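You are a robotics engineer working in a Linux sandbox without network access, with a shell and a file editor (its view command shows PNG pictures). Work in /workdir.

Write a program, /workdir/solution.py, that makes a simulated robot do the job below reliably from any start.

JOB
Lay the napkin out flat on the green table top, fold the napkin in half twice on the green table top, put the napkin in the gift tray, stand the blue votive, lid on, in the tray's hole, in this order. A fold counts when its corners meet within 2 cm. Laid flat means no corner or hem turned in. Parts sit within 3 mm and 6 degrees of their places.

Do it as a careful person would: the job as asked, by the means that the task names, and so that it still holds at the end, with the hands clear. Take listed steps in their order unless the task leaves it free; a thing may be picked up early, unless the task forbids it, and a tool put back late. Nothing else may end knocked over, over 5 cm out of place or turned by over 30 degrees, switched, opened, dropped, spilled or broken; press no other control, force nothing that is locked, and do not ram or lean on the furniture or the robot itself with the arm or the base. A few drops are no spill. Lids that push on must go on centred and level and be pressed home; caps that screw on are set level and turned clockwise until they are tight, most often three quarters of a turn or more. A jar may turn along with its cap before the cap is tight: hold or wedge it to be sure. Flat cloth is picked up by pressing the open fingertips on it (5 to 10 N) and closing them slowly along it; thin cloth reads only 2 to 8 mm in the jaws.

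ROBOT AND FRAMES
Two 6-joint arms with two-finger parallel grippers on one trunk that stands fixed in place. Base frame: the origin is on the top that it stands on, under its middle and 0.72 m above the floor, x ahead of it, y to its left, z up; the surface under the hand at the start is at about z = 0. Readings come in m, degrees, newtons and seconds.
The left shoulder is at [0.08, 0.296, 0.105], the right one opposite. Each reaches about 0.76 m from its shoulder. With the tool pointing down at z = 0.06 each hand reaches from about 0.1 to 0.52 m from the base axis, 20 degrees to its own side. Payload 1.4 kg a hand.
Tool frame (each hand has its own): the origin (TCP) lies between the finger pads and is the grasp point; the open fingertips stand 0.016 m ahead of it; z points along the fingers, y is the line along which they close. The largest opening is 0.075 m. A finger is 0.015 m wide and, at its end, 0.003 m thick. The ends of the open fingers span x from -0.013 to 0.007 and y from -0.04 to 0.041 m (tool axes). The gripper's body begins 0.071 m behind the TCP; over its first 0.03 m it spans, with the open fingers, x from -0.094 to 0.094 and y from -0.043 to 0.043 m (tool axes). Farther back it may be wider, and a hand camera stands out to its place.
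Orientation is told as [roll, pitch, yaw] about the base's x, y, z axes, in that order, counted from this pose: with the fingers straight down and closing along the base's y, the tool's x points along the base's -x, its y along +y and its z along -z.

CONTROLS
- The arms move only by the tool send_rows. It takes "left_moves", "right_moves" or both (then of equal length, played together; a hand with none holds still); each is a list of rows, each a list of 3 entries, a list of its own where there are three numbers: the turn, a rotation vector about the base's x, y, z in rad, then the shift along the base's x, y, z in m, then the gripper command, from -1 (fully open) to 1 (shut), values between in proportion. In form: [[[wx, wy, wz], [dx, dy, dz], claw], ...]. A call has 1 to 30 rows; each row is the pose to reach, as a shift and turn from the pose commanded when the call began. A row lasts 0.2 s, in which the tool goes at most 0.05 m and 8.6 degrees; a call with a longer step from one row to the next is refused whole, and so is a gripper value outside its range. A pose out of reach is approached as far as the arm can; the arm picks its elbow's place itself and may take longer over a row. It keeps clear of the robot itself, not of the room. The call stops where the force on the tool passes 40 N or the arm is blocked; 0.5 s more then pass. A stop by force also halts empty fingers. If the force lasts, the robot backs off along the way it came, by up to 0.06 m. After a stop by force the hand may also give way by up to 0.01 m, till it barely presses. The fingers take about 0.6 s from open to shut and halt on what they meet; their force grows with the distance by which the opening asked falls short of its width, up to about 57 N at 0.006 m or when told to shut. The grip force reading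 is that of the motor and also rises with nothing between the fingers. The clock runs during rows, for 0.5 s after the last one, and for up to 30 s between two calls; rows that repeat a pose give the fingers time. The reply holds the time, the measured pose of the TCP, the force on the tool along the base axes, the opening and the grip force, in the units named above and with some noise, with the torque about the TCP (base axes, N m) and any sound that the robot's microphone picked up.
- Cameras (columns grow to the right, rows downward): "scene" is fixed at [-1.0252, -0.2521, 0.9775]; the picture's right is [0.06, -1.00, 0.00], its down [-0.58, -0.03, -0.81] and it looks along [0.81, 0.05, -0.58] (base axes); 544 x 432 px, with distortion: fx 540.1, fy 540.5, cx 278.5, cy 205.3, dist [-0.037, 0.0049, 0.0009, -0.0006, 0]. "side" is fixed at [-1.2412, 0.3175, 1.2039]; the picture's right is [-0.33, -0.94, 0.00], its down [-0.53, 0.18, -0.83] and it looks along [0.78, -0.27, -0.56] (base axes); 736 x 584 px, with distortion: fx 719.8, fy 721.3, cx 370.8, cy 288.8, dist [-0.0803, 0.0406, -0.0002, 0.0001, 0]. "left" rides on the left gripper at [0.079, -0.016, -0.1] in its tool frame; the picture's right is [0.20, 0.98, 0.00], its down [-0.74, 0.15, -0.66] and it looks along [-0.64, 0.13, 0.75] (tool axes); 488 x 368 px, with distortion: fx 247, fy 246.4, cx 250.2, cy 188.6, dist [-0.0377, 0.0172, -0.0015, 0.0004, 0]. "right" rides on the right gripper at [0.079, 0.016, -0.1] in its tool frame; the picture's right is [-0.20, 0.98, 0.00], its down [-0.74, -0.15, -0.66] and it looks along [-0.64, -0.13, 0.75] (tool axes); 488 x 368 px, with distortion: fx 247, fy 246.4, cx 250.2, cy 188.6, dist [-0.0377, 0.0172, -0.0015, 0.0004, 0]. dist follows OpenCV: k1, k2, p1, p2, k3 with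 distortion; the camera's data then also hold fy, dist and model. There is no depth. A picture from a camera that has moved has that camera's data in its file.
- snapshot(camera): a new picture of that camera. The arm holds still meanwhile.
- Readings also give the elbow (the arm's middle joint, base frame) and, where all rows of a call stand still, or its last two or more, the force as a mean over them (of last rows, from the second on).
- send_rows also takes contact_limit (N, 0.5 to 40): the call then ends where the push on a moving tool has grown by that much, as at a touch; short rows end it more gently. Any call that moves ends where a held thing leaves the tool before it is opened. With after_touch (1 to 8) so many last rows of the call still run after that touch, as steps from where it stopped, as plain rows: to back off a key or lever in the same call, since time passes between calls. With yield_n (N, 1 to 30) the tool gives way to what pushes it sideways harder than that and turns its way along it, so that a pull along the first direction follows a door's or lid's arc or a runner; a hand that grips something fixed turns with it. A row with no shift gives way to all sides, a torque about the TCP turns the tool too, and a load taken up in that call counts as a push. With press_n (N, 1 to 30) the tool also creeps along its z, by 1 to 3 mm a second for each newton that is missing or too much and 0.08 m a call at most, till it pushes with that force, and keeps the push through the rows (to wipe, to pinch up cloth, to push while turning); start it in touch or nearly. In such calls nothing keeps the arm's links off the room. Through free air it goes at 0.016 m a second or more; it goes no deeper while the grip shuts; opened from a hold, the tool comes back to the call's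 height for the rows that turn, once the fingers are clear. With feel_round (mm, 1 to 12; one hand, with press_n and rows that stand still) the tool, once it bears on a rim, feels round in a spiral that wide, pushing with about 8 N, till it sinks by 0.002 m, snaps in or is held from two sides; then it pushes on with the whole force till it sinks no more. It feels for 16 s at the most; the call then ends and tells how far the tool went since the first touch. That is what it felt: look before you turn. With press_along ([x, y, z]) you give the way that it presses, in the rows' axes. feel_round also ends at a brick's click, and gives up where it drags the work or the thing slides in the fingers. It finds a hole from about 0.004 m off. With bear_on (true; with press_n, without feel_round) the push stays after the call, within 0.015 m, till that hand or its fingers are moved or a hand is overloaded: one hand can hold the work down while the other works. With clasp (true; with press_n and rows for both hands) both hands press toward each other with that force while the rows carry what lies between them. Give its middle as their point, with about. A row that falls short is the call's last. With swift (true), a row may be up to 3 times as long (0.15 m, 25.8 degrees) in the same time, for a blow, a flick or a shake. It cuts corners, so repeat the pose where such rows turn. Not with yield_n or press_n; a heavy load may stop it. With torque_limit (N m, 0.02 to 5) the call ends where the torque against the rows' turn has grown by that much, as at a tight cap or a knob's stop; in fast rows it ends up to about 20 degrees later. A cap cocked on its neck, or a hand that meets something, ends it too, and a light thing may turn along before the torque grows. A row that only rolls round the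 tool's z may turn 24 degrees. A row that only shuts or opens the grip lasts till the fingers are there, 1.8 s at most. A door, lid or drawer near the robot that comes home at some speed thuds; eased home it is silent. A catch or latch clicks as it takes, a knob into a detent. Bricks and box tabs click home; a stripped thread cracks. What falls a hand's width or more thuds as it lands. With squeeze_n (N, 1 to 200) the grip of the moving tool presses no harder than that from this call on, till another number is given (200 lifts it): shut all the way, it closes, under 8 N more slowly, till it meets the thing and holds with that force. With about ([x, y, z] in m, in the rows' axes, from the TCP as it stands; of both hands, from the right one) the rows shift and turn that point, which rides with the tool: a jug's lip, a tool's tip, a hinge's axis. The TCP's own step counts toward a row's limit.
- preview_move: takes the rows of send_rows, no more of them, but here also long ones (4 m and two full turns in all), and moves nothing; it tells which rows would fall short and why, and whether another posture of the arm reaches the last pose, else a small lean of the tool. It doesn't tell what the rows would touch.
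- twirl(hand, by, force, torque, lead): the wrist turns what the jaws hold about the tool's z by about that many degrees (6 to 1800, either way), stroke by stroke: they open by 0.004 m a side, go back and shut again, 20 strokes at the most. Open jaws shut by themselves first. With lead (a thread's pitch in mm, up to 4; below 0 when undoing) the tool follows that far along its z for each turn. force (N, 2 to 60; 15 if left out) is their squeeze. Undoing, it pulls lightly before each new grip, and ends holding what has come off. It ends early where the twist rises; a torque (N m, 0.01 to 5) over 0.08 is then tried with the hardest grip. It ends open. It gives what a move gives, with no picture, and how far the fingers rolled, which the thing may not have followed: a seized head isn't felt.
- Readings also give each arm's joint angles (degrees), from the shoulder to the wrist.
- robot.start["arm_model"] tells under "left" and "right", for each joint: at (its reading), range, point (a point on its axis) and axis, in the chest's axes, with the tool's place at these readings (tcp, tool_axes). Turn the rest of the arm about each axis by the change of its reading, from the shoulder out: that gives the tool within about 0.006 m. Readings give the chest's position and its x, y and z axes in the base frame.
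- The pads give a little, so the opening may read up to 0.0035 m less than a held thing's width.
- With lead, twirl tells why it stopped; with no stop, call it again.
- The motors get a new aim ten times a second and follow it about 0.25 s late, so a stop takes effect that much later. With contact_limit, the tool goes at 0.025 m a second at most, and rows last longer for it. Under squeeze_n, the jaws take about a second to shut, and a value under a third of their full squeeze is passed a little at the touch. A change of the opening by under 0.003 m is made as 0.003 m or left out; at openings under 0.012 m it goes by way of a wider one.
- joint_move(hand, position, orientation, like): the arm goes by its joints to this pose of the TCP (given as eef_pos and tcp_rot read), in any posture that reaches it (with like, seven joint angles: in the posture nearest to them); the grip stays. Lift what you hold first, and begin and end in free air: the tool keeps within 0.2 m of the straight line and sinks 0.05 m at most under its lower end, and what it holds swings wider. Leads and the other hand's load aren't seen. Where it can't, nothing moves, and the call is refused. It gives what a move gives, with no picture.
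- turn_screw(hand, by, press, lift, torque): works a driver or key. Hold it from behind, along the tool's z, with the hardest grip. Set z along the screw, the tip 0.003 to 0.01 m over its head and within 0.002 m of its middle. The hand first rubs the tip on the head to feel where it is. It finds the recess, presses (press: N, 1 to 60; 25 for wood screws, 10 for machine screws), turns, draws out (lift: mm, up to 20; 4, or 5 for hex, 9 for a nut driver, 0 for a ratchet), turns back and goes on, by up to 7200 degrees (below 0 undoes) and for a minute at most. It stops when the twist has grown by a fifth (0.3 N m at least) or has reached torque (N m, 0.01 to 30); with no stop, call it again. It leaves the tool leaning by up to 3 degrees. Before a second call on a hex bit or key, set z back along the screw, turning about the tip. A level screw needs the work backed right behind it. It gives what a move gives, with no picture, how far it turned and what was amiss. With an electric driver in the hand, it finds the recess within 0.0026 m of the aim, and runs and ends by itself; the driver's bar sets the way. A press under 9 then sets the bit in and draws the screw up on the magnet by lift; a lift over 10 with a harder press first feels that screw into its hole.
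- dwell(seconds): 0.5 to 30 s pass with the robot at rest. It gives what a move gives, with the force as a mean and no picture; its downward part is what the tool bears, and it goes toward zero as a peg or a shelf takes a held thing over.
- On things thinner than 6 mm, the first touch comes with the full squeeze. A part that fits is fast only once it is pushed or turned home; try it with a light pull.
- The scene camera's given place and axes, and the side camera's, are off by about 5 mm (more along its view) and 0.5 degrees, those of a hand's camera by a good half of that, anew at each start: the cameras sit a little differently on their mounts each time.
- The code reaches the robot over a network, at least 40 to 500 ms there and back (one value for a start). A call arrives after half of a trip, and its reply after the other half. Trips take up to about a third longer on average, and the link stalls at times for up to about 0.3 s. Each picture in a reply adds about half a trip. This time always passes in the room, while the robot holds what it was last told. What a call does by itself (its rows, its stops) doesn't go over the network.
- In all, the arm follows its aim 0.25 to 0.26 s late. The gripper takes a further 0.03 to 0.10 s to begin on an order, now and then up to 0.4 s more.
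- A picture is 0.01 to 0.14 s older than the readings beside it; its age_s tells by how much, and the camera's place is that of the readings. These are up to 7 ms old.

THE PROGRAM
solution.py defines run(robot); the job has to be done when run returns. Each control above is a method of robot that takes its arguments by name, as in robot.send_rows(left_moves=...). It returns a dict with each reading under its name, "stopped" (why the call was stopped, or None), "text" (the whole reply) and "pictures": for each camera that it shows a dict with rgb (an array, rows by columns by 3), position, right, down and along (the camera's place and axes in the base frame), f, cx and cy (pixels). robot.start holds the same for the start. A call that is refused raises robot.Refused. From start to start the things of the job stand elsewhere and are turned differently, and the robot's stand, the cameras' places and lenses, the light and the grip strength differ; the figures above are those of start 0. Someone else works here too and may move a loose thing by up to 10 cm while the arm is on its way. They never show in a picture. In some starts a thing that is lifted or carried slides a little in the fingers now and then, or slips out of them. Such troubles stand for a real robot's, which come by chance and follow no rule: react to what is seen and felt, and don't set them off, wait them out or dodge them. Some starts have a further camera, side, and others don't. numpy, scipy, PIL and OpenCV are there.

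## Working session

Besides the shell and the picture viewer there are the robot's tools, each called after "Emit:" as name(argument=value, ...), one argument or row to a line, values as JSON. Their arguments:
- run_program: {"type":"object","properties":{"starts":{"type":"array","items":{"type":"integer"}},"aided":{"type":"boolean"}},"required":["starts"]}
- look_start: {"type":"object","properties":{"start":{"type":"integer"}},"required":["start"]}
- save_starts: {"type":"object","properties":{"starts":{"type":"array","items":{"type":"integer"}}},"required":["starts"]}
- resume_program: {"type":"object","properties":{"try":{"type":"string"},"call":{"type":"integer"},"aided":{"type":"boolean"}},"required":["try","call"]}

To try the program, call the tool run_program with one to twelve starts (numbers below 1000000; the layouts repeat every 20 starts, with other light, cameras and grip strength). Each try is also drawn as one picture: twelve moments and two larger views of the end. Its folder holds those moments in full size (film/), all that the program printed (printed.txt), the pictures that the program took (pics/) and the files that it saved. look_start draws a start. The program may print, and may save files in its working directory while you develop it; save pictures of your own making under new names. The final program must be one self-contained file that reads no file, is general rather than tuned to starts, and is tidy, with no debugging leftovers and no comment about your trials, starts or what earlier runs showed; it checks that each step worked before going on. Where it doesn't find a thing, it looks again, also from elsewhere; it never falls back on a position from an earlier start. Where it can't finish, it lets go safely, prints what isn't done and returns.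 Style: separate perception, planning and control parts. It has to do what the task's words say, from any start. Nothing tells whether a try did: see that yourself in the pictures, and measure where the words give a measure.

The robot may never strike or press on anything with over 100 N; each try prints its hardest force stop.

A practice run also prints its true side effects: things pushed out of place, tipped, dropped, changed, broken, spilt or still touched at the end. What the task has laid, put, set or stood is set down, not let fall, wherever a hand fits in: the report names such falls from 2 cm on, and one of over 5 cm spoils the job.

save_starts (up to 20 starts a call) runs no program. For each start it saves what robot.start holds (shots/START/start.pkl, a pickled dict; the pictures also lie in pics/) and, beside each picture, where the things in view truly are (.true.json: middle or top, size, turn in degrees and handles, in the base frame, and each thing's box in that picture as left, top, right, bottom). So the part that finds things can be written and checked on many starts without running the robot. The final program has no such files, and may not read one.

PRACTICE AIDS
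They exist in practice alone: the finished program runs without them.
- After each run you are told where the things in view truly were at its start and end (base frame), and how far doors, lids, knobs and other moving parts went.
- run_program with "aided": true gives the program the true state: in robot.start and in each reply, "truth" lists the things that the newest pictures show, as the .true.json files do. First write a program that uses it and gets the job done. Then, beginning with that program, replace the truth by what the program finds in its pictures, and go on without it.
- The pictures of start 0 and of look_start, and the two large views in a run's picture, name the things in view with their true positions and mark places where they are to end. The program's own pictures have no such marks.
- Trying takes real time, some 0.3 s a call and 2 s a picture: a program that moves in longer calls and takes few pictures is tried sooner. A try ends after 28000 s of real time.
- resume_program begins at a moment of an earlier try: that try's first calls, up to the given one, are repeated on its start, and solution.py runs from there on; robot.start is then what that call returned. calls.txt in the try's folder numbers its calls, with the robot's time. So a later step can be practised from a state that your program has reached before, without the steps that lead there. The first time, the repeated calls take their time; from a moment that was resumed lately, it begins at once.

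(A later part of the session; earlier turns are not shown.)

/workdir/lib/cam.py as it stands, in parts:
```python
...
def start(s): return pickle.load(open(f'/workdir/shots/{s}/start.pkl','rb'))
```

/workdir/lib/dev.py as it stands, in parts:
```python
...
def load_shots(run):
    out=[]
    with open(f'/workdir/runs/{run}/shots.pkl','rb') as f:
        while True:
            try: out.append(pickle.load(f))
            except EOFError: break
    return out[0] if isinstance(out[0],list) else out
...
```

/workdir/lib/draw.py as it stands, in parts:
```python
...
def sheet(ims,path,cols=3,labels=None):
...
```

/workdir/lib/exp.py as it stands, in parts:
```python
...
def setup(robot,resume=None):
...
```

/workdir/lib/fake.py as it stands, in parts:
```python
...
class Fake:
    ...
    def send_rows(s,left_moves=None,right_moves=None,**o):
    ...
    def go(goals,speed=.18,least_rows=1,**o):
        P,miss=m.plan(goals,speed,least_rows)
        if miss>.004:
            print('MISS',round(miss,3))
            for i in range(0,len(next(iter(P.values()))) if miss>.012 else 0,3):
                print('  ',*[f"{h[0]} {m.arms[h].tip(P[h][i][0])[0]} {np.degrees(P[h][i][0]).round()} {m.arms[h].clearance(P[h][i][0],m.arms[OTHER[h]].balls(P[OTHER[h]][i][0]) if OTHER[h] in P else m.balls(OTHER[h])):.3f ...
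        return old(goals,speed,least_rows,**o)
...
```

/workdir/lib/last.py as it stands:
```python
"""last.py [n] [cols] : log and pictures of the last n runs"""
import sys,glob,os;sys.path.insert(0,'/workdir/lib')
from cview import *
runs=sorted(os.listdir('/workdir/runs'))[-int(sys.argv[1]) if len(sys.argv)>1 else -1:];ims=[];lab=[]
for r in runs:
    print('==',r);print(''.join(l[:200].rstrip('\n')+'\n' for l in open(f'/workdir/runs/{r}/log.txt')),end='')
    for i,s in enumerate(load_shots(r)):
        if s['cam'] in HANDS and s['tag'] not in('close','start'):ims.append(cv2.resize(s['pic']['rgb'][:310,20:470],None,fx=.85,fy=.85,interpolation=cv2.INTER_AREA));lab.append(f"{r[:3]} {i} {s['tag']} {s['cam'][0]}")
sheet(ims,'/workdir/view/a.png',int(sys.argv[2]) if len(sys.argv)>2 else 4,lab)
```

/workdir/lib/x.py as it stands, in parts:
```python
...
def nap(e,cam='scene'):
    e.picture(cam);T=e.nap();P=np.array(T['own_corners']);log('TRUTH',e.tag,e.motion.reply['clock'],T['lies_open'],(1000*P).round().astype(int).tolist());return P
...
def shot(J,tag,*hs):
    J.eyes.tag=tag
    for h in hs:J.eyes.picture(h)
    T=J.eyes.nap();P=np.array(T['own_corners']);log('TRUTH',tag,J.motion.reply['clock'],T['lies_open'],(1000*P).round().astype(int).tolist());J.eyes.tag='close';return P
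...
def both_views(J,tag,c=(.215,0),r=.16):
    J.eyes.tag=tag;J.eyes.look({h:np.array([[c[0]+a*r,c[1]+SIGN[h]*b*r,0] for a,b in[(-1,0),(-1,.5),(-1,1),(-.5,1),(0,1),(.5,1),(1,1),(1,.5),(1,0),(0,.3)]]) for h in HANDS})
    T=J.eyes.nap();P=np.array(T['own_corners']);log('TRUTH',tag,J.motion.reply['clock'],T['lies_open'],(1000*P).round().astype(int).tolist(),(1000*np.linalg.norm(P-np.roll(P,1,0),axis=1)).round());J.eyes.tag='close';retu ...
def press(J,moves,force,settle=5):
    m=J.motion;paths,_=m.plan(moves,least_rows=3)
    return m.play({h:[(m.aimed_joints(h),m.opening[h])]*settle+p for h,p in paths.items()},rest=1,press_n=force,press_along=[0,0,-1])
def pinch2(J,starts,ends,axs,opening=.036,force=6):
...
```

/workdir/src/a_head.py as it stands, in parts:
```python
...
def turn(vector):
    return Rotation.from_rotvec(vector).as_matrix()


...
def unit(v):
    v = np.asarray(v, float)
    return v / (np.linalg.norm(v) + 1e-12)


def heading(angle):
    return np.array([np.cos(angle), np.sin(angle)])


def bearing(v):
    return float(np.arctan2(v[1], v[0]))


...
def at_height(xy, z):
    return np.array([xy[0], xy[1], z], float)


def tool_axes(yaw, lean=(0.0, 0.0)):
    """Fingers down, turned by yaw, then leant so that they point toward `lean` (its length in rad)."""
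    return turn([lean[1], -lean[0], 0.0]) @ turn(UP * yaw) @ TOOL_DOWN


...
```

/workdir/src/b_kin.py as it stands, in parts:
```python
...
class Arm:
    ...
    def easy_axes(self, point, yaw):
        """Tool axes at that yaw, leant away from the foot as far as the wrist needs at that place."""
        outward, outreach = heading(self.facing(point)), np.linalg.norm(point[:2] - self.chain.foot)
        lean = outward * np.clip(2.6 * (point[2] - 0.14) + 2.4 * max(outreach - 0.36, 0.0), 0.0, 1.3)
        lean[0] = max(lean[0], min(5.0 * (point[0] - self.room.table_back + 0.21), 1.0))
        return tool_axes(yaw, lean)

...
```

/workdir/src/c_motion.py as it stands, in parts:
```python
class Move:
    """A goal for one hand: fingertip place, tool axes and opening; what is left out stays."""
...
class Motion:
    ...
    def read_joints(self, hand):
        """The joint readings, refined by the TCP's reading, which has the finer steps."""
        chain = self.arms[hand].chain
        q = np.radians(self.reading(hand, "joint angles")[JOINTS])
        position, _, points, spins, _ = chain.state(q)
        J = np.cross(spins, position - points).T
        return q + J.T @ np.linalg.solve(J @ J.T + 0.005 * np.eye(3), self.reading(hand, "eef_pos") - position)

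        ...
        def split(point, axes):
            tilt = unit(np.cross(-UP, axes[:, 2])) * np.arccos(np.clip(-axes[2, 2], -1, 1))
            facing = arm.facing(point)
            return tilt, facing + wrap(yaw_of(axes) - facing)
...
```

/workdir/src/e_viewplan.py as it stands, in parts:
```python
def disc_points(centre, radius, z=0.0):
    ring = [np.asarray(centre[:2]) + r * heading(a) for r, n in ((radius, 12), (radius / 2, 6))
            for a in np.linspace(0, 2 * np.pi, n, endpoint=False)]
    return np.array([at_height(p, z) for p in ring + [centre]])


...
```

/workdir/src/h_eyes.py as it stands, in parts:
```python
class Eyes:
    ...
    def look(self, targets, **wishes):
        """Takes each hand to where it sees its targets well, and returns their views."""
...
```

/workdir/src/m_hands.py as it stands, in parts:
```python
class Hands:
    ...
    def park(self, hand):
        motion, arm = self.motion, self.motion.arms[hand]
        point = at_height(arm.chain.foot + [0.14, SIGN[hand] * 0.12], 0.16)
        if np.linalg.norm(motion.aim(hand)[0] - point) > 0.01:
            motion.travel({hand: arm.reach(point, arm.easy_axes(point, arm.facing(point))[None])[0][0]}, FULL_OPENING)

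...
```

Emit:
resume_program(
  try="021_start4",
  call=120,
  aided=true,
)

```text
start 4: the program ran to its end; ended at 323 s after 22 calls; force stops 0; side effects: none; picture: runs/022_start4/film.png
truly, at the start (base frame, m): napkin middle [0.128, -0.039, 0.018], its own corners [[0.075, 0.053, 0.001], [0.171, 0.023, 0.004], [0.099, -0.104, 0.029], [0.119, 0.004, 0.044]], 22% lying open; green table top top [0.199, -0.32, 0.0], turned 90.0 degrees; gift tray top [0.21, -0.707, 0.005], turned 90.0 degrees; votive candle middle [0.012, -0.444, 0.027], turned 179.0 degrees; votive lid middle [0.015, -0.761, 0.015], turned 158.0 degrees; gift tray middle [0.21, -0.67, 0.014], turned -90.0 degrees; door lever middle [0.472, 0.561, 0.301], turned to -0.0 degrees (shut 0.0, open 40.0)
truly, at the end (base frame, m): napkin middle [0.235, 0.018, 0.002], its own corners [[0.077, -0.139, 0.001], [0.092, 0.175, 0.001], [0.366, 0.174, 0.001], [0.393, -0.13, 0.004]], 93% lying open; green table top top [0.199, -0.32, 0.0], turned 90.0 degrees; gift tray top [0.21, -0.707, 0.005], turned 90.0 degrees; votive candle middle [0.012, -0.444, 0.027], turned 179.0 degrees; votive lid middle [0.015, -0.761, 0.015], turned 158.0 degrees
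truly, parts that move: door lever turns from 0 (shut) to 40 (open) degrees: -0 at the start, -0 to -0 on the way, -0 at the end
```

```bash
cd /workdir && python lib/last.py 1 4
```

```text
== 022_start4
diag [0.346 0.139] [0.334 0.127]
down left 284.4 aim [0.35  0.143 0.011] tip [0.351 0.142 0.01 ] F [0.4, -0.2, 1.6] open 0.0358 0.0 
TRUTH down 284.4 0.96 [[71, -156, 1], [72, 159, 1], [360, 163, 1], [385, -147, 4]]
pinched left 288.5 aim [0.341 0.133 0.008] tip [0.341 0.133 0.008] F [1.3, 1.1, 8.2] open 0.0018 53.8 
lifted left 289.9 aim [0.352 0.145 0.04 ] tip [0.35  0.142 0.032] F [-0.1, -1.4, -1.5] open 0.0018 53.6 
TRUTH lifted 289.9 0.88 [[73, -153, 1], [87, 160, 1], [368, 166, 33], [387, -132, 4]]
TRUTH low 292.5 0.87 [[73, -153, 1], [86, 161, 1], [355, 157, 10], [387, -132, 4]]
released left 297.3 aim [0.354 0.147 0.006] tip [0.354 0.147 0.006] F [0.3, -2.4, 5.0] open 0.0536 0.0 
TRUTH after 298.9 0.94 [[75, -144, 1], [79, 168, 1], [365, 167, 1], [385, -138, 4]]
[310. 312. 286. 306.]
edge [0.364 0.138] [0.364 0.12 ]
down left 307.2 aim [0.37  0.138 0.011] tip [0.371 0.139 0.009] F [-2.3, 1.0, -0.6] open 0.0356 0.0 
TRUTH down 307.2 0.94 [[75, -144, 1], [79, 168, 1], [366, 165, 1], [385, -138, 4]]
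pinched left 311.4 aim [0.382 0.122 0.007] tip [0.382 0.122 0.007] F [-2.6, 3.0, 9.7] open 0.0018 50.3 
lifted left 312.9 aim [0.37 0.14 0.04] tip [0.358 0.139 0.03 ] F [0.4, -1.1, -1.4] open 0.0018 49.9 
TRUTH lifted 312.9 0.9 [[77, -139, 1], [92, 175, 1], [355, 146, 12], [393, -128, 4]]
TRUTH low 315.4 0.9 [[77, -139, 1], [92, 175, 1], [364, 132, 0], [393, -128, 4]]
released left 320.2 aim [0.368 0.139 0.009] tip [0.368 0.139 0.009] F [1.7, -2.9, 3.5] open 0.054 0.0 
TRUTH after 321.8 0.93 [[77, -139, 1], [92, 175, 1], [366, 174, 1], [393, -130, 4]]
[316. 314. 274. 305.]
```

View /workdir/view/a.png

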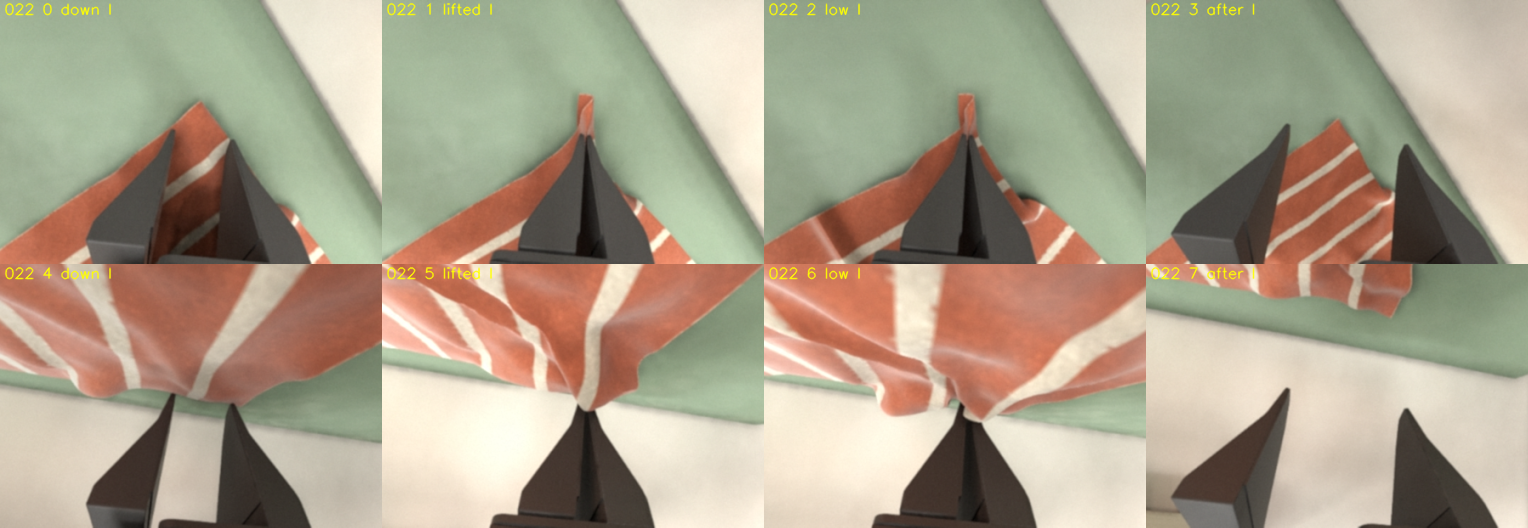

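```bash
cd /workdir
cat runs/018_start4/solution.py; cut -c1-200 runs/018_start4/log.txt; cat runs/019_start4/solution.py; cut -c1-200 runs/019_start4/log.txt; python - <<'E'
import sys;sys.path.insert(0,'lib')
from cview import *
ims=[];lab=[]
for r in('018_start4','019_start4'):
  for i,s in enumerate(load_shots(r)):
    if s['cam'] in HANDS and s['tag'] not in('close','start'):ims.append(cv2.resize(s['pic']['rgb'][:310,20:470],None,fx=.7,fy=.7,interpolation=cv2.INTER_AREA));lab.append(f"{r[:3]} {i} {s['tag']} {s['cam'][0]}")
sheet(ims,'view/a.png',4,lab)
E
```

```text
import sys; sys.path.insert(0,'/workdir/lib')
from x import *
def run(robot):
    J=setup(robot,'013_start4');m,e,H=J.motion,J.eyes,J.hands;e.tag='close'
    P=np.array(e.nap()['own_corners'])[:,:2]
    a,b=(P[1]+P[2])/2,(P[0]+P[3])/2;d=unit(a-b);pts={L:a-.018*d,Rr:b+.018*d};line=bearing(d)
    yaws={L:line-np.pi,Rr:line}
    mid_pinch(J,pts,{h:tool_axes(yaws[h]) for h in HANDS})
    c0=(pts[L]+pts[Rr])/2;half=np.linalg.norm(pts[L]-pts[Rr])/2
    def at(c,z,sw=0,lean=0):
        out={}
        for h in HANDS:
            p=at_height(c+SIGN[h]*half*heading(line+sw),z);ax=m.arms[h].easy_axes(p,yaws[h]+sw)
            if lean:ax=tool_axes(yaws[h]+sw,heading(line+sw-np.pi/2)*lean)
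            out[h]=Move(p,ax)
        return out
    def thru(*st,**o):return m.go({h:[s[h] for s in st] for h in HANDS},**o)
    sw=R(90)-line;X=lambda x:np.array([x,0.])
    thru(at(c0,.1),at(X(.25),.17,sw),at(X(.335),.17,sw),speed=.15);shot(J,'top',L,Rr)
    thru(at(X(.32),.15,sw),at(X(.17),.03,sw,.5),at(X(.145),.014,sw,.6),speed=.15);shot(J,'end',L,Rr)
    for h in HANDS:say(m,h);log(m.aim(h)[1][:,2])
    m.go({h:Move(m.aim(h)[0]-[.012,0,0],opening=.024) for h in HANDS},least_rows=4)
    m.go({h:Move(m.aim(h)[0]+[-.03,0,.06]) for h in HANDS})
    H.park(L);P=view(J,'a',Rr,X(.21),.17)
    view(J,'a',Rr,[.21,.1],.09)
   touch {'left': 2.6}
   touch {'right': 2.6}
pinched left 249.5 aim [0.21  0.134 0.002] tip [0.21  0.134 0.002] F [0.4, -1.4, 6.0] open 0.0016 53.0 
pinched right 249.5 aim [ 0.218 -0.14   0.002] tip [ 0.218 -0.14   0.002] F [1.0, 1.1, 7.4] open 0.0016 53.8 
TRUTH top 253.0 0.12 [[327, -146, 23], [337, 152, 33], [334, 153, 17], [350, -159, 28]]
   ! send_rows 257.7  ['left hand out of reach, approached as far as the arm can: row 10 (row 10: the arm would meet the other arm; short by 0.004 m and 1.0 degrees)']
   go: fell short {'left': array([0.162, 0.132, 0.022]), 'right': array([ 0.157, -0.131,  0.02 ])}
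TRUTH end 257.7 0.5 [[294, -153, 2], [293, 157, 1], [319, 150, 1], [294, -164, 5]]
 left 257.7 aim [0.163 0.133 0.022] tip [0.163 0.133 0.022] F [-0.4, 2.0, -0.3] open 0.0016 53.2 
[ 0.446  0.081 -0.891]
 right 257.7 aim [ 0.157 -0.131  0.019] tip [ 0.157 -0.131  0.019] F [0.1, -2.4, -2.3] open 0.0016 54.2 
[ 0.195  0.184 -0.963]
TRUTH a 273.2 0.51 [[296, -152, 3], [294, 156, 1], [319, 150, 1], [296, -164, 8]]
TRUTH a 276.2 0.51 [[296, -152, 3], [294, 156, 1], [319, 150, 1], [296, -164, 8]]
import sys; sys.path.insert(0,'/workdir/lib')
from x import *
def run(robot):
    J=setup(robot,'013_start4');m,e,H=J.motion,J.eyes,J.hands;e.tag='close'
    H.park(Rr)
    drag(J,{L:(np.array([.18,.13]),np.array([.162,.13]))},force=2)
    P=shot(J,'drag',L)[:,:2]
    H.park(L)
    c=np.array([.228,(P[1,1]+P[0,1])/2])
    mid_pinch(J,{Rr:c},{Rr:tool_axes(0)},opening=.06)
    mv=lambda y,z,ax=None:Move([.228,y,z],m.arms[Rr].easy_axes(np.array([.228,y,z]),0) if ax is None else ax)
    m.go({Rr:[mv(c[1],.12),mv(c[1],.175)]},speed=.12);shot(J,'top',Rr)
    e.tag='side';q=best_lookout(m.arms[L],e.cameras[L],disc_points([.228,0],.08,.08),m.joints(L),m.balls(Rr));m.travel(L,q);shot(J,'side',L)
    m.go({Rr:[mv(-.01,.15),mv(-.16,.03,tool_axes(0,[0,.5])),mv(-.185,.016,tool_axes(0,[0,.6]))]},speed=.15);shot(J,'end',Rr)
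    m.go({Rr:Move(m.aim(Rr)[0]-[0,.012,0],opening=.03)},least_rows=4)
    m.go({Rr:Move(m.aim(Rr)[0]+[0,-.03,.06])})
    H.park(L);view(J,'a',Rr,[.228,-.12],.11)
   touch {'left': 3.0}
dragged left 291.6 aim [0.165 0.13  0.003] tip [0.165 0.13  0.003] F [1.7, 0.1, 4.6] open 0.0 40.1 
TRUTH drag 293.2 0.5 [[298, -149, 5], [281, 160, 1], [307, 154, 1], [298, -160, 10]]
   touch {'right': 4.1}
pinched right 315.4 aim [0.224 0.006 0.003] tip [0.224 0.006 0.003] F [3.5, 2.0, 10.3] open 0.0022 54.0 
TRUTH top 318.1 0.09 [[321, -11, 49], [288, 19, 40], [310, 4, 58], [319, -19, 48]]
TRUTH side 327.6 0.08 [[321, -14, 50], [288, 17, 40], [309, -1, 59], [318, -22, 49]]
TRUTH end 331.3 0.24 [[319, -80, 9], [288, -59, 7], [317, -70, 5], [323, -80, 1]]
TRUTH a 346.6 0.25 [[319, -79, 9], [288, -58, 7], [316, -69, 5], [323, -80, 1]]
```

View /workdir/view/a.png

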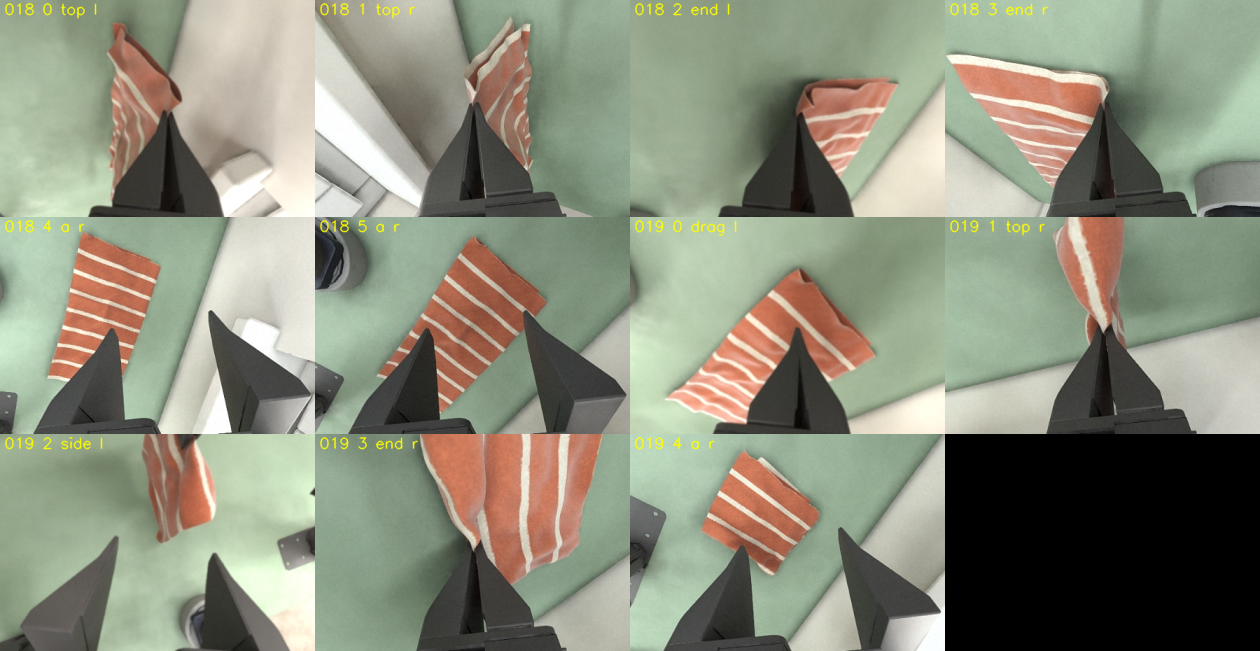

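```bash
cd /workdir && cat >> lib/x.py <<'E'
def lean_axes(yaw,apart,toward):
    """lean `apart` about the closing axis, then lean toward"""
    return turn([toward[1],-toward[0],0.])@turn(yaw*UP)@TOOL_DOWN@turn([0,apart,0])
def fold1(J,P,bias=.003):
    m=J.motion
    a,b=(P[1]+P[2])/2,(P[0]+P[3])/2;d=unit(a-b);line=bearing(d);near=heading(line+np.pi/2)
    pts={L:a-.018*d+bias*near,Rr:b+.018*d+bias*near};yaws={L:line-np.pi,Rr:line};AP=-.2
    pinch2(J,pts,pts,{h:lean_axes(yaws[h],AP,(0,0)) for h in HANDS})
    t={h:m.tip(h)[0] for h in HANDS};c0=(t[L]+t[Rr])[:2]/2;half=np.linalg.norm(t[L]-t[Rr])/2+.003
    def at(c,z,sw=0,lean=0):
        return {h:Move(at_height(c+SIGN[h]*half*heading(line+sw),z),lean_axes(yaws[h]+sw,AP,heading(line+sw-np.pi/2)*lean)) for h in HANDS}
    def thru(*st,**o):return m.go({h:[s[h] for s in st] for h in HANDS},**o)
    sw=R(90)-line;X=lambda x:np.array([x,0.])
    thru(at(c0,.1),at(X(.25),.165,sw,.3),at(X(.335),.16,sw,.6),speed=.15,rest=2);shot(J,'top',L)
    thru(at(X(.30),.125,sw,.6),at(X(.175),.025,sw,.3),at(X(.15),.012,sw,0),speed=.15)
    return half
def fold2(J,c,yaw=0,bias=.007,op=.06):
    m=J.motion;c=np.array(c)+[0,bias]
    pinch2(J,{Rr:c},{Rr:c},{Rr:tool_axes(yaw)},opening=op)
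E
cat > solution.py <<'E'
import sys; sys.path.insert(0,'/workdir/lib')
from x import *
def run(robot):
    J=setup(robot,'013_start4');m,e,H=J.motion,J.eyes,J.hands;e.tag='close'
    P=np.array(e.nap()['own_corners'])[:,:2];P[2,0]+=.02
    a,b=(P[1]+P[2])/2,(P[0]+P[3])/2;d=unit(a-b);line=bearing(d);near=heading(line+np.pi/2);bias=.003
    pts={L:a-.018*d+bias*near,Rr:b+.018*d+bias*near};yaws={L:line-np.pi,Rr:line};AP=.2;log(pts)
    pinch2(J,pts,pts,{h:lean_axes(yaws[h],AP,(0,0)) for h in HANDS});log(m.aim(L)[1][:,2])
    t={h:m.tip(h)[0] for h in HANDS};c0=(t[L]+t[Rr])[:2]/2;half=np.linalg.norm(t[L]-t[Rr])/2+.003
    def at(c,z,sw=0,lean=0):
        return {h:Move(at_height(c+SIGN[h]*half*heading(line+sw),z),lean_axes(yaws[h]+sw,AP,heading(line+sw-np.pi/2)*lean)) for h in HANDS}
    def thru(*st,**o):return m.go({h:[s[h] for s in st] for h in HANDS},**o)
    sw=R(90)-line;X=lambda x:np.array([x,0.])
    thru(at(c0,.1),at(X(.25),.165,sw,.2),at(X(.335),.16,sw,.5),speed=.15,rest=2);shot(J,'top',L)
    thru(at(X(.30),.125,sw,.4),at(X(.175),.025,sw,-.4),at(X(.15),.012,sw,-.5),speed=.15);shot(J,'end',L,Rr)
    for h in HANDS:say(m,h);log(m.tip(h)[1][:,2])
    m.go({h:Move(m.aim(h)[0]-[.012,0,0],opening=.024) for h in HANDS},least_rows=4)
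    m.go({h:Move(m.aim(h)[0]+[-.015,0,.06]) for h in HANDS})
    P=both_views(J,'fold1',(.23,0),.12)[:,:2]
    H.park(L)
    c=np.array([P[:,0].mean()-.077,P[:,1].mean()+.007]);log(c)
    pinch2(J,{Rr:c},{Rr:c},{Rr:tool_axes(0)},opening=.06)
    mv=lambda y,z,ax=None,x=c[0]:Move([x,y,z],m.arms[Rr].easy_axes(np.array([x,y,z]),0) if ax is None else ax)
    m.go({Rr:[mv(c[1],.1),mv(c[1]+.02,.16),mv(.06,.16)]},speed=.12,rest=2);shot(J,'top',Rr)
    m.go({Rr:[mv(.03,.125),mv(-.10,.027,tool_axes(0,[0,-.4])),mv(-.125,.014,tool_axes(0,[0,-.5]))]},speed=.15);shot(J,'end',Rr)
    m.go({Rr:Move(m.aim(Rr)[0]-[0,.015,0],opening=.03)},least_rows=4)
    m.go({Rr:Move(m.aim(Rr)[0]+[0,-.015,.06])})
    e.tag='fold2';e.look({Rr:disc_points([c[0],-.05],.1)});shot(J,'fold2',Rr)
E
cat /tmp/w/f.py; python /tmp/w/f.py 021_start4 2>&1 | tail; cut -c1-170 log.txt | tail -22; rm -f log.txt shots.pkl
```

```text
import sys;sys.path.insert(0,'/workdir/lib');sys.path.insert(0,'/workdir')
import os;os.chdir('/tmp/w')
from x import *
import x,exp,dev
from fake import *
for f in('log.txt','shots.pkl'):
    if os.path.exists(f):os.remove(f)
import solution
S=load_shots(sys.argv[1])[int(sys.argv[2]) if len(sys.argv)>2 else -1]
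F=Fake(int(sys.argv[1].split('start')[1])%20);F.start=dict(F.start,**S['state'],truth=S['truth']);F.r=slim(F.start)
F.m.reply=F.start;F.q={h:F.m.read_joints(h) for h in HANDS}
old=F.snapshot;F.snapshot=lambda camera:dict(old(camera),truth=S['truth'])
os_=solution.setup
def su(*a,**k):
    J=os_(*a,**k);verbose(J.motion);J.eyes.calibration.fit=lambda:None;J.eyes.calibration.KEPT=999;return J
solution.setup=su
try:solution.run(F)
finally:print(open('log.txt').read())
 right 295.7 aim [ 0.15  -0.148  0.012] tip [ 0.15  -0.148  0.012] F [0.1, 0.8, -0.3] open 0.0015 0.1 
[-0.52   0.006 -0.854]
TRUTH fold1 304.2 0.96 [[71, -155, 1], [72, 159, 1], [360, 163, 1], [385, -147, 4]] [314. 314. 288. 311.]
[0.145 0.012]
down right 315.7 aim [0.145 0.012 0.006] tip [0.145 0.012 0.006] F [0.1, 0.8, -0.3] open 0.06 0.1 
pinched right 318.8 aim [0.145 0.012 0.006] tip [0.145 0.012 0.006] F [0.1, 0.8, -0.3] open 0.0015 0.1 
TRUTH top 321.7 0.96 [[71, -155, 1], [72, 159, 1], [360, 163, 1], [385, -147, 4]]
TRUTH end 324.2 0.96 [[71, -155, 1], [72, 159, 1], [360, 163, 1], [385, -147, 4]]
TRUTH fold2 329.5 0.96 [[71, -155, 1], [72, 159, 1], [360, 163, 1], [385, -147, 4]]
cut: log.txt: No such file or directory
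```

```bash
cd /workdir && sed -i 's/at(X(.175),.025,sw,-.4),at(X(.15),.012,sw,-.5)/at(X(.175),.025,sw,.55),at(X(.15),.012,sw,.6)/; s/tool_axes(0,\[0,-.4\])/tool_axes(0,[0,.55])/; s/tool_axes(0,\[0,-.5\])/tool_axes(0,[0,.6])/; s/-\[0,.015,0\],opening=.03/-[0,.012,0],opening=.03/; s/\[-.015,0,.06\]/[-.03,0,.06]/; s/\[0,-.015,.06\]/[0,-.03,.06]/' solution.py && python /tmp/w/f.py 021_start4 2>&1 | cut -c1-170 | head -24
```

```text
{'left': array([0.223, 0.143]), 'right': array([ 0.225, -0.133])}
down left 286.6 aim [0.223 0.15  0.007] tip [0.223 0.15  0.007] F [-0.9, 0.7, -1.0] open 0.036 0.0 
down right 286.6 aim [ 0.225 -0.14   0.007] tip [ 0.225 -0.14   0.007] F [0.1, 0.8, -0.3] open 0.036 0.1 
pinched left 289.7 aim [0.223 0.15  0.007] tip [0.223 0.15  0.007] F [-0.9, 0.7, -1.0] open 0.0015 0.0 
pinched right 289.7 aim [ 0.225 -0.14   0.007] tip [ 0.225 -0.14   0.007] F [0.1, 0.8, -0.3] open 0.0015 0.1 
[-0.077 -0.074 -0.994]
TRUTH top 292.8 0.96 [[71, -155, 1], [72, 159, 1], [360, 163, 1], [385, -147, 4]]
TRUTH end 295.7 0.96 [[71, -155, 1], [72, 159, 1], [360, 163, 1], [385, -147, 4]]
 left 295.7 aim [0.15  0.148 0.012] tip [0.15  0.148 0.012] F [-0.9, 0.7, -1.0] open 0.0015 0.0 
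[ 0.482  0.31  -0.82 ]
 right 295.7 aim [ 0.15  -0.148  0.012] tip [ 0.15  -0.148  0.012] F [0.1, 0.8, -0.3] open 0.0015 0.1 
[ 0.111 -0.125 -0.986]
TRUTH fold1 304.4 0.96 [[71, -155, 1], [72, 159, 1], [360, 163, 1], [385, -147, 4]] [314. 314. 288. 311.]
[0.145 0.012]
down right 311.7 aim [0.145 0.012 0.006] tip [0.145 0.012 0.006] F [0.1, 0.8, -0.3] open 0.06 0.1 
pinched right 314.8 aim [0.145 0.012 0.006] tip [0.145 0.012 0.006] F [0.1, 0.8, -0.3] open 0.0015 0.1 
TRUTH top 317.7 0.96 [[71, -155, 1], [72, 159, 1], [360, 163, 1], [385, -147, 4]]
TRUTH end 320.2 0.96 [[71, -155, 1], [72, 159, 1], [360, 163, 1], [385, -147, 4]]
TRUTH fold2 325.1 0.96 [[71, -155, 1], [72, 159, 1], [360, 163, 1], [385, -147, 4]]
```

```bash
cd /workdir && sed -i 's/;AP=.2;/;AP=-.25;/' solution.py && python /tmp/w/f.py 021_start4 2>&1 | cut -c1-170 | head -13
```

```text
{'left': array([0.223, 0.143]), 'right': array([ 0.225, -0.133])}
down left 285.2 aim [0.223 0.136 0.008] tip [0.223 0.136 0.008] F [-0.9, 0.7, -1.0] open 0.036 0.0 
down right 285.2 aim [ 0.225 -0.126  0.008] tip [ 0.225 -0.126  0.008] F [0.1, 0.8, -0.3] open 0.036 0.1 
pinched left 288.3 aim [0.223 0.136 0.008] tip [0.223 0.136 0.008] F [-0.9, 0.7, -1.0] open 0.0015 0.0 
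pinched right 288.3 aim [ 0.225 -0.126  0.008] tip [ 0.225 -0.126  0.008] F [0.1, 0.8, -0.3] open 0.0015 0.1 
[ 0.002 -0.247 -0.969]
TRUTH top 291.4 0.96 [[71, -155, 1], [72, 159, 1], [360, 163, 1], [385, -147, 4]]
TRUTH end 294.3 0.96 [[71, -155, 1], [72, 159, 1], [360, 163, 1], [385, -147, 4]]
 left 294.3 aim [0.15  0.134 0.012] tip [0.15  0.134 0.012] F [-0.9, 0.7, -1.0] open 0.0015 0.0 
[ 0.315 -0.041 -0.948]
 right 294.3 aim [ 0.15  -0.134  0.012] tip [ 0.15  -0.134  0.012] F [0.1, 0.8, -0.3] open 0.0015 0.1 
[ 0.28   0.119 -0.953]
TRUTH fold1 307.5 0.96 [[71, -155, 1], [72, 159, 1], [360, 163, 1], [385, -147, 4]] [314. 314. 288. 311.]
```

```bash
cd /workdir && sed -i 's/at(X(.25),.165,sw,.2),at(X(.335),.16,sw,.5)/at(X(.27),.165,sw,.3),at(X(.365),.16,sw,.65)/; s/at(X(.30),.125,sw,.4),at(X(.175),.025,sw,.55),at(X(.15),.012,sw,.6)/at(X(.33),.125,sw,.6),at(X(.205),.025,sw,.6),at(X(.18),.012,sw,.6)/; s/(.23,0),.12/(.26,0),.12/' solution.py && python /tmp/w/f.py 021_start4 2>&1 | cut -c1-170 | head -13
```

```text
{'left': array([0.223, 0.143]), 'right': array([ 0.225, -0.133])}
down left 285.2 aim [0.223 0.136 0.008] tip [0.223 0.136 0.008] F [-0.9, 0.7, -1.0] open 0.036 0.0 
down right 285.2 aim [ 0.225 -0.126  0.008] tip [ 0.225 -0.126  0.008] F [0.1, 0.8, -0.3] open 0.036 0.1 
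pinched left 288.3 aim [0.223 0.136 0.008] tip [0.223 0.136 0.008] F [-0.9, 0.7, -1.0] open 0.0015 0.0 
pinched right 288.3 aim [ 0.225 -0.126  0.008] tip [ 0.225 -0.126  0.008] F [0.1, 0.8, -0.3] open 0.0015 0.1 
[ 0.002 -0.247 -0.969]
TRUTH top 291.8 0.96 [[71, -155, 1], [72, 159, 1], [360, 163, 1], [385, -147, 4]]
TRUTH end 294.5 0.96 [[71, -155, 1], [72, 159, 1], [360, 163, 1], [385, -147, 4]]
 left 294.5 aim [0.18  0.134 0.012] tip [0.18  0.134 0.012] F [-0.9, 0.7, -1.0] open 0.0015 0.0 
[ 0.386 -0.244 -0.89 ]
 right 294.5 aim [ 0.18  -0.134  0.012] tip [ 0.18  -0.134  0.012] F [0.1, 0.8, -0.3] open 0.0015 0.1 
[ 0.386  0.244 -0.89 ]
TRUTH fold1 300.0 0.96 [[71, -155, 1], [72, 159, 1], [360, 163, 1], [385, -147, 4]] [314. 314. 288. 311.]
```

Emit:
resume_program(
  try="021_start4",
  call=120,
  aided=true,
)

```text
start 4: the program ran to its end; ended at 357 s after 26 calls; force stops 0; side effects: none; picture: runs/023_start4/film.png
truly, at the start (base frame, m): napkin middle [0.128, -0.039, 0.018], its own corners [[0.075, 0.053, 0.001], [0.171, 0.023, 0.004], [0.099, -0.104, 0.029], [0.119, 0.004, 0.044]], 22% lying open; green table top top [0.199, -0.32, 0.0], turned 90.0 degrees; gift tray top [0.21, -0.707, 0.005], turned 90.0 degrees; votive candle middle [0.012, -0.444, 0.027], turned 179.0 degrees; votive lid middle [0.015, -0.761, 0.015], turned 158.0 degrees; gift tray middle [0.21, -0.67, 0.014], turned -90.0 degrees; door lever middle [0.472, 0.561, 0.301], turned to -0.0 degrees (shut 0.0, open 40.0)
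truly, at the end (base frame, m): napkin middle [0.255, -0.042, 0.009], its own corners [[0.23, -0.095, 0.001], [0.249, 0.101, 0.004], [0.356, -0.019, 0.001], [0.348, -0.007, 0.001]], 33% lying open; green table top top [0.199, -0.32, 0.0], turned 90.0 degrees; gift tray top [0.21, -0.707, 0.005], turned 90.0 degrees; votive candle middle [0.012, -0.444, 0.027], turned 179.0 degrees; votive lid middle [0.015, -0.761, 0.015], turned 158.0 degrees; door lever middle [0.472, 0.561, 0.301], turned to -0.0 degrees (shut 0.0, open 40.0)
truly, parts that move: door lever turns from 0 (shut) to 40 (open) degrees: -0 at the start, -0 to -0 on the way, -0 at the end
```

```bash
cd /workdir && python lib/last.py 1 4; tail -2 runs/023*/calls.txt
```

```text
== 023_start4
{'left': array([0.223, 0.143]), 'right': array([ 0.225, -0.133])}
down left 287.9 aim [0.223 0.136 0.008] tip [0.223 0.135 0.007] F [1.6, -0.6, 0.9] open 0.0358 0.0 
down right 287.9 aim [ 0.225 -0.126  0.008] tip [ 0.225 -0.126  0.009] F [0.2, -0.3, 0.7] open 0.0348 0.1 
pinched left 292.7 aim [0.225 0.135 0.004] tip [0.225 0.135 0.004] F [1.1, -0.6, 5.6] open 0.0016 54.2 
pinched right 292.7 aim [ 0.225 -0.124  0.004] tip [ 0.225 -0.124  0.004] F [0.0, -0.5, 8.6] open 0.0016 43.2 
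[ 0.007 -0.25  -0.968]
TRUTH top 296.6 0.1 [[358, -162, 23], [369, 148, 8], [370, 158, 18], [374, -154, 11]]
TRUTH end 300.3 0.5 [[314, -167, 4], [327, 149, 1], [324, 157, 1], [326, -157, 4]]
 left 300.3 aim [0.18  0.132 0.012] tip [0.179 0.133 0.012] F [0.4, 1.7, -0.9] open 0.0016 53.8 
[ 0.388 -0.242 -0.889]
 right 300.3 aim [ 0.18  -0.133  0.012] tip [ 0.182 -0.133  0.011] F [1.8, 0.2, 0.7] open 0.0016 43.7 
[ 0.394  0.242 -0.887]
TRUTH fold1 308.6 0.51 [[315, -167, 4], [327, 149, 1], [324, 157, 1], [326, -156, 4]] [ 16. 316.   9. 313.]
[0.246 0.003]
down right 323.2 aim [0.246 0.003 0.006] tip [0.245 0.001 0.006] F [-0.1, -0.2, 1.0] open 0.06 0.1 
pinched right 336.9 aim [0.243 0.    0.003] tip [0.243 0.    0.003] F [1.7, 0.8, 9.1] open 0.0074 38.7 
TRUTH top 340.3 0.21 [[237, -75, 4], [302, 130, 4], [342, 58, 47], [347, 35, 37]]
TRUTH end 343.9 0.32 [[230, -96, 1], [249, 101, 3], [356, -19, 1], [348, -7, 1]]
TRUTH fold2 354.9 0.33 [[230, -95, 1], [249, 101, 4], [356, -19, 1], [348, -7, 1]]
145 355.4 s snapshot
146 356.2 s snapshot
```

View /workdir/view/a.png

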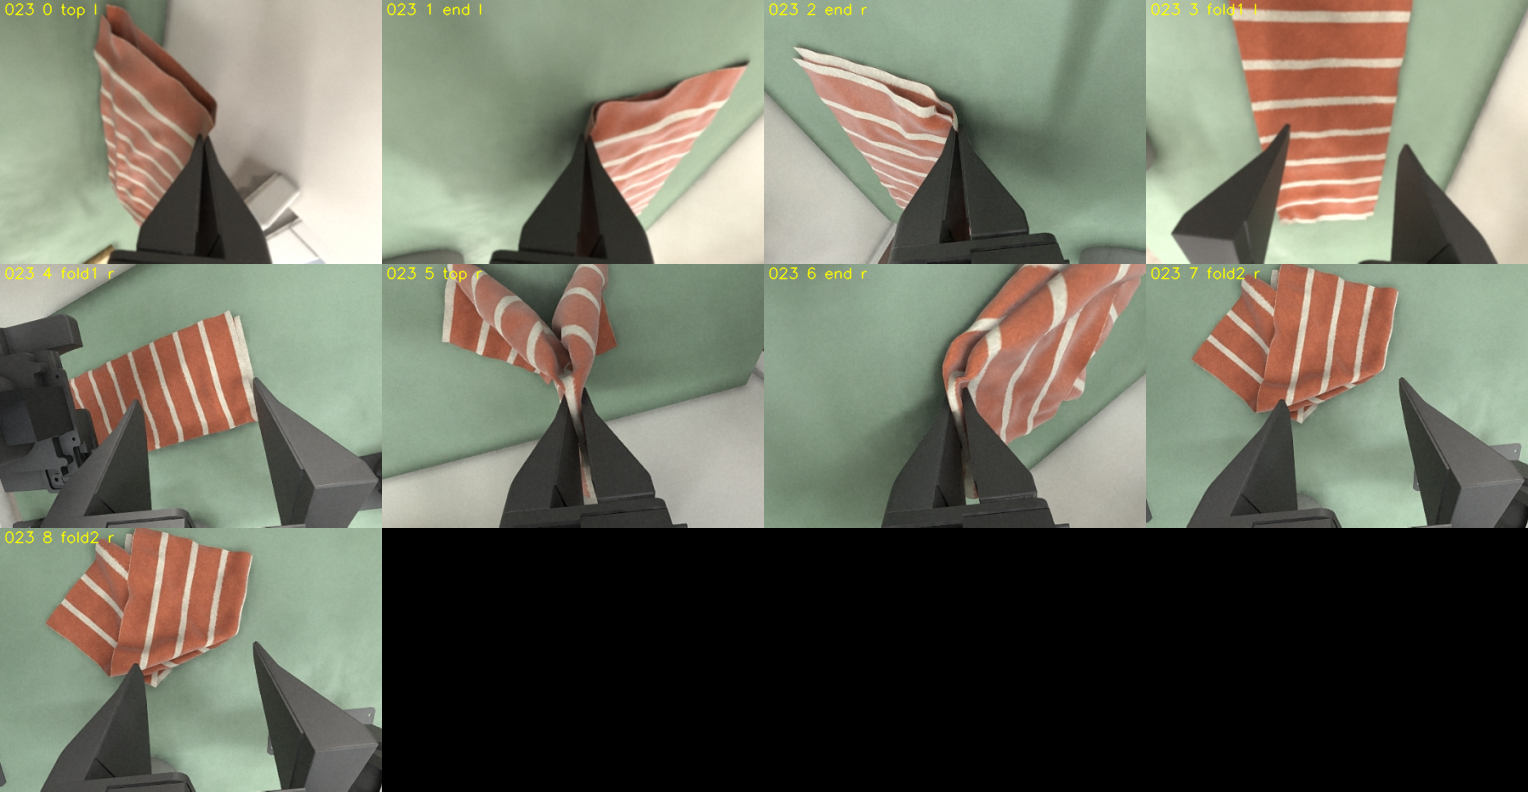

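```bash
cd /workdir && sed -n '121,146p' runs/023_start4/calls.txt | tr '\n' ';'; echo; tail -22 runs/019_start4/calls.txt | tr '\n' ';'
```

```text
121 285.9 s send_rows;122 287.9 s send_rows;123 292.7 s send_rows;124 296.6 s send_rows;125 297.0 s snapshot;126 300.3 s send_rows;127 300.8 s snapshot;128 301.6 s snapshot;129 303.7 s send_rows;130 305.1 s send_rows;131 308.6 s send_rows;132 309.1 s snapshot;133 309.8 s snapshot;134 315.6 s send_rows;135 321.2 s send_rows;136 323.2 s send_rows;137 336.9 s send_rows;138 340.3 s send_rows;139 340.8 s snapshot;140 343.9 s send_rows;141 344.4 s snapshot;142 346.5 s send_rows;143 347.9 s send_rows;144 354.9 s send_rows;145 355.4 s snapshot;146 356.2 s snapshot;
120 289.2 s send_rows;121 291.6 s send_rows;122 293.2 s send_rows;123 293.6 s snapshot;124 298.2 s send_rows;125 302.9 s send_rows;126 304.5 s send_rows;127 306.4 s send_rows;128 315.4 s send_rows;129 318.1 s send_rows;130 318.5 s snapshot;131 326.0 s send_rows;132 327.6 s send_rows;133 328.1 s snapshot;134 331.3 s send_rows;135 331.8 s snapshot;136 333.9 s send_rows;137 335.4 s send_rows;138 342.4 s send_rows;139 344.0 s send_rows;140 346.6 s send_rows;141 347.1 s snapshot;
```

```bash
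cd /workdir && cat > solution.py <<'E'
import sys; sys.path.insert(0,'/workdir/lib')
from x import *
def run(robot):
    J=setup(robot,'013_start4');m,e,H=J.motion,J.eyes,J.hands;e.tag='close';h=Rr
    m.opening[h]=.06;shot(J,'down',h)
    a=m.aim(h)[0]
    for o in (.06,.04,.02,0):
        press(J,{h:[Move(m.aim(h)[0]+[.001,0,0],opening=o)]},6,settle=5 if o==.06 else 0);say(m,h,str(o));shot(J,str(o),h);log(e.nap()['top_z'])
    for z in (.02,.06):
        m.go({h:Move(at_height(a,z))},speed=.08);say(m,h,str(z));shot(J,str(z),h)
E
```

```text
(no output)
```

Emit:
resume_program(
  try="023_start4",
  call=136,
  aided=true,
)

```text
start 4: the program ran to its end; ended at 346 s after 13 calls; force stops 0; side effects: gt napkin is still touched; picture: runs/024_start4/film.png
truly, at the start (base frame, m): napkin middle [0.128, -0.039, 0.018], its own corners [[0.075, 0.053, 0.001], [0.171, 0.023, 0.004], [0.099, -0.104, 0.029], [0.119, 0.004, 0.044]], 22% lying open; green table top top [0.199, -0.32, 0.0], turned 90.0 degrees; gift tray top [0.21, -0.707, 0.005], turned 90.0 degrees; votive candle middle [0.012, -0.444, 0.027], turned 179.0 degrees; votive lid middle [0.015, -0.761, 0.015], turned 158.0 degrees; gift tray middle [0.21, -0.67, 0.014], turned -90.0 degrees; door lever middle [0.472, 0.561, 0.301], turned to -0.0 degrees (shut 0.0, open 40.0)
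truly, at the end (base frame, m): napkin middle [0.253, -0.002, 0.017], its own corners [[0.308, -0.146, 0.004], [0.32, 0.13, 0.002], [0.331, 0.117, 0.001], [0.329, -0.119, 0.004]], 40% lying open; green table top top [0.199, -0.32, 0.0], turned 90.0 degrees; gift tray top [0.21, -0.707, 0.005], turned 90.0 degrees; votive candle middle [0.012, -0.444, 0.027], turned 179.0 degrees; votive lid middle [0.015, -0.761, 0.015], turned 158.0 degrees; door lever middle [0.472, 0.561, 0.301], turned to -0.0 degrees (shut 0.0, open 40.0)
truly, parts that move: door lever turns from 0 (shut) to 40 (open) degrees: -0 at the start, -0 to -0 on the way, -0 at the end
```

```bash
cd /workdir && python lib/last.py 1 4
```

```text
== 024_start4
TRUTH down 323.2 0.51 [[315, -167, 4], [327, 149, 1], [324, 157, 1], [326, -156, 4]]
0.06 right 326.7 aim [0.245 0.002 0.003] tip [0.245 0.002 0.003] F [-0.3, -0.7, 6.7] open 0.06 0.1 
TRUTH 0.06 326.7 0.51 [[315, -167, 4], [327, 149, 1], [324, 157, 1], [326, -156, 4]]
0.011
0.04 right 330.2 aim [0.245 0.001 0.003] tip [0.245 0.001 0.003] F [-0.5, 0.0, 6.2] open 0.0394 0.1 
TRUTH 0.04 330.2 0.47 [[312, -159, 4], [323, 140, 1], [320, 148, 1], [324, -148, 4]]
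0.025
0.02 right 333.4 aim [0.244 0.001 0.003] tip [0.244 0.001 0.003] F [0.7, 1.7, 8.7] open 0.0188 0.6 
TRUTH 0.02 333.4 0.44 [[310, -149, 4], [320, 132, 1], [317, 140, 1], [322, -139, 4]]
0.035
0 right 341.0 aim [0.244 0.    0.003] tip [0.244 0.    0.003] F [0.4, 2.2, 7.7] open 0.0086 13.7 
TRUTH 0 341.0 0.42 [[310, -145, 4], [319, 128, 1], [316, 136, 1], [321, -135, 4]]
0.037
0.02 right 343.1 aim [0.245 0.001 0.02 ] tip [0.248 0.003 0.015] F [1.3, 1.6, -1.1] open 0.0084 13.8 
TRUTH 0.02 343.1 0.42 [[310, -146, 4], [320, 130, 1], [317, 138, 1], [322, -137, 4]]
0.06 right 345.5 aim [0.245 0.001 0.06 ] tip [0.249 0.002 0.054] F [-0.1, -0.6, -1.2] open 0.0084 13.3 
TRUTH 0.06 345.5 0.4 [[308, -146, 4], [320, 130, 2], [331, 118, 1], [329, -119, 4]]
```

View /workdir/view/a.png

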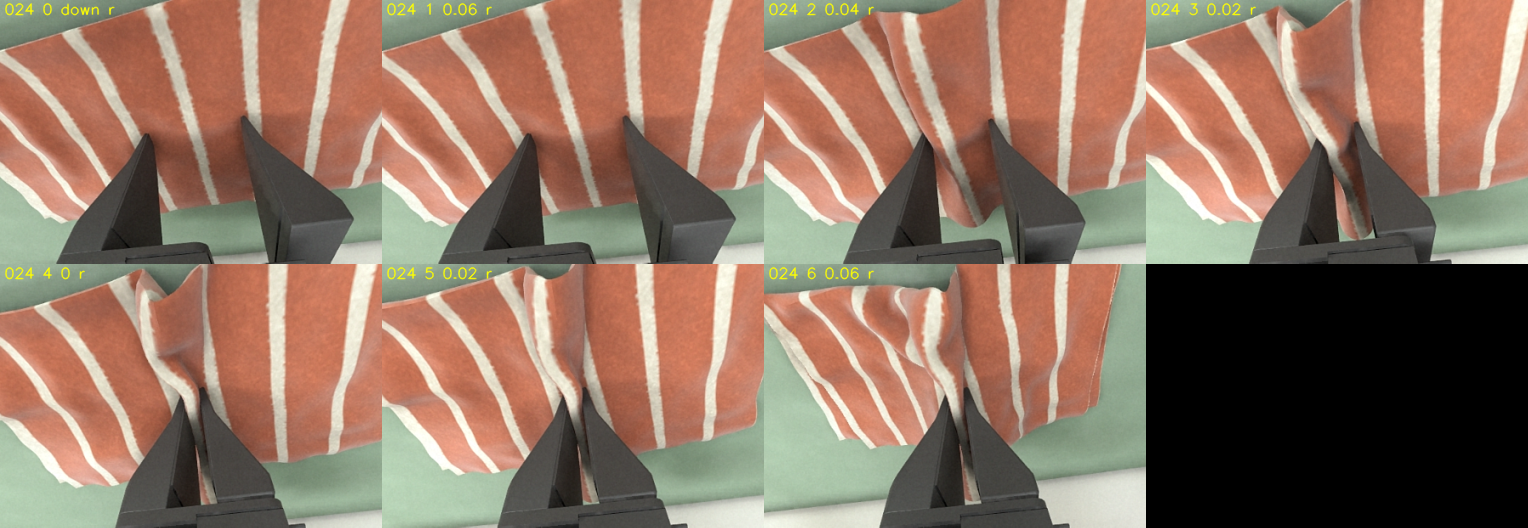

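```bash
cd /workdir && tail -13 runs/024_start4/calls.txt | tr '\n' ';'; cat > solution.py <<'E'
import sys; sys.path.insert(0,'/workdir/lib')
from x import *
def run(robot):
    J=setup(robot,'013_start4');m,e,H=J.motion,J.eyes,J.hands;e.tag='close';h=Rr
    log(robot.start['text'][:900])
    Z=[0,0,0]
    def rows(name,claws,**o):
        r=robot.send_rows(right_moves=[[Z,Z,c] for c in claws],**o);m.reply=r;log(name,r['clock'],r['right_opening'],r['right_gripper_force'],r['right_force'],r['stopped'],r['text'].split('\n')[0][:100])
    rows('shut',[1]*5)
    rows('.9 then 1',[.9,1,1,1])
    rows('squeeze 50',[1]*4,squeeze_n=50)
    rows('squeeze 200',[1]*4,squeeze_n=200)
    rows('.7 then 1',[.7,1,1,1])
    shot(J,'shut',h);m.commanded[h]=m.read_joints(h)
    m.go({h:Move(at_height(m.aim(h)[0],.1))},speed=.08);say(m,h);shot(J,'up',h)
E
```

```text
137 323.6 s snapshot;138 326.7 s send_rows;139 327.3 s snapshot;140 330.2 s send_rows;141 330.8 s snapshot;142 333.4 s send_rows;143 333.9 s snapshot;144 341.0 s send_rows;145 341.5 s snapshot;146 343.1 s send_rows;147 343.6 s snapshot;148 345.5 s send_rows;149 346.1 s snapshot;
```

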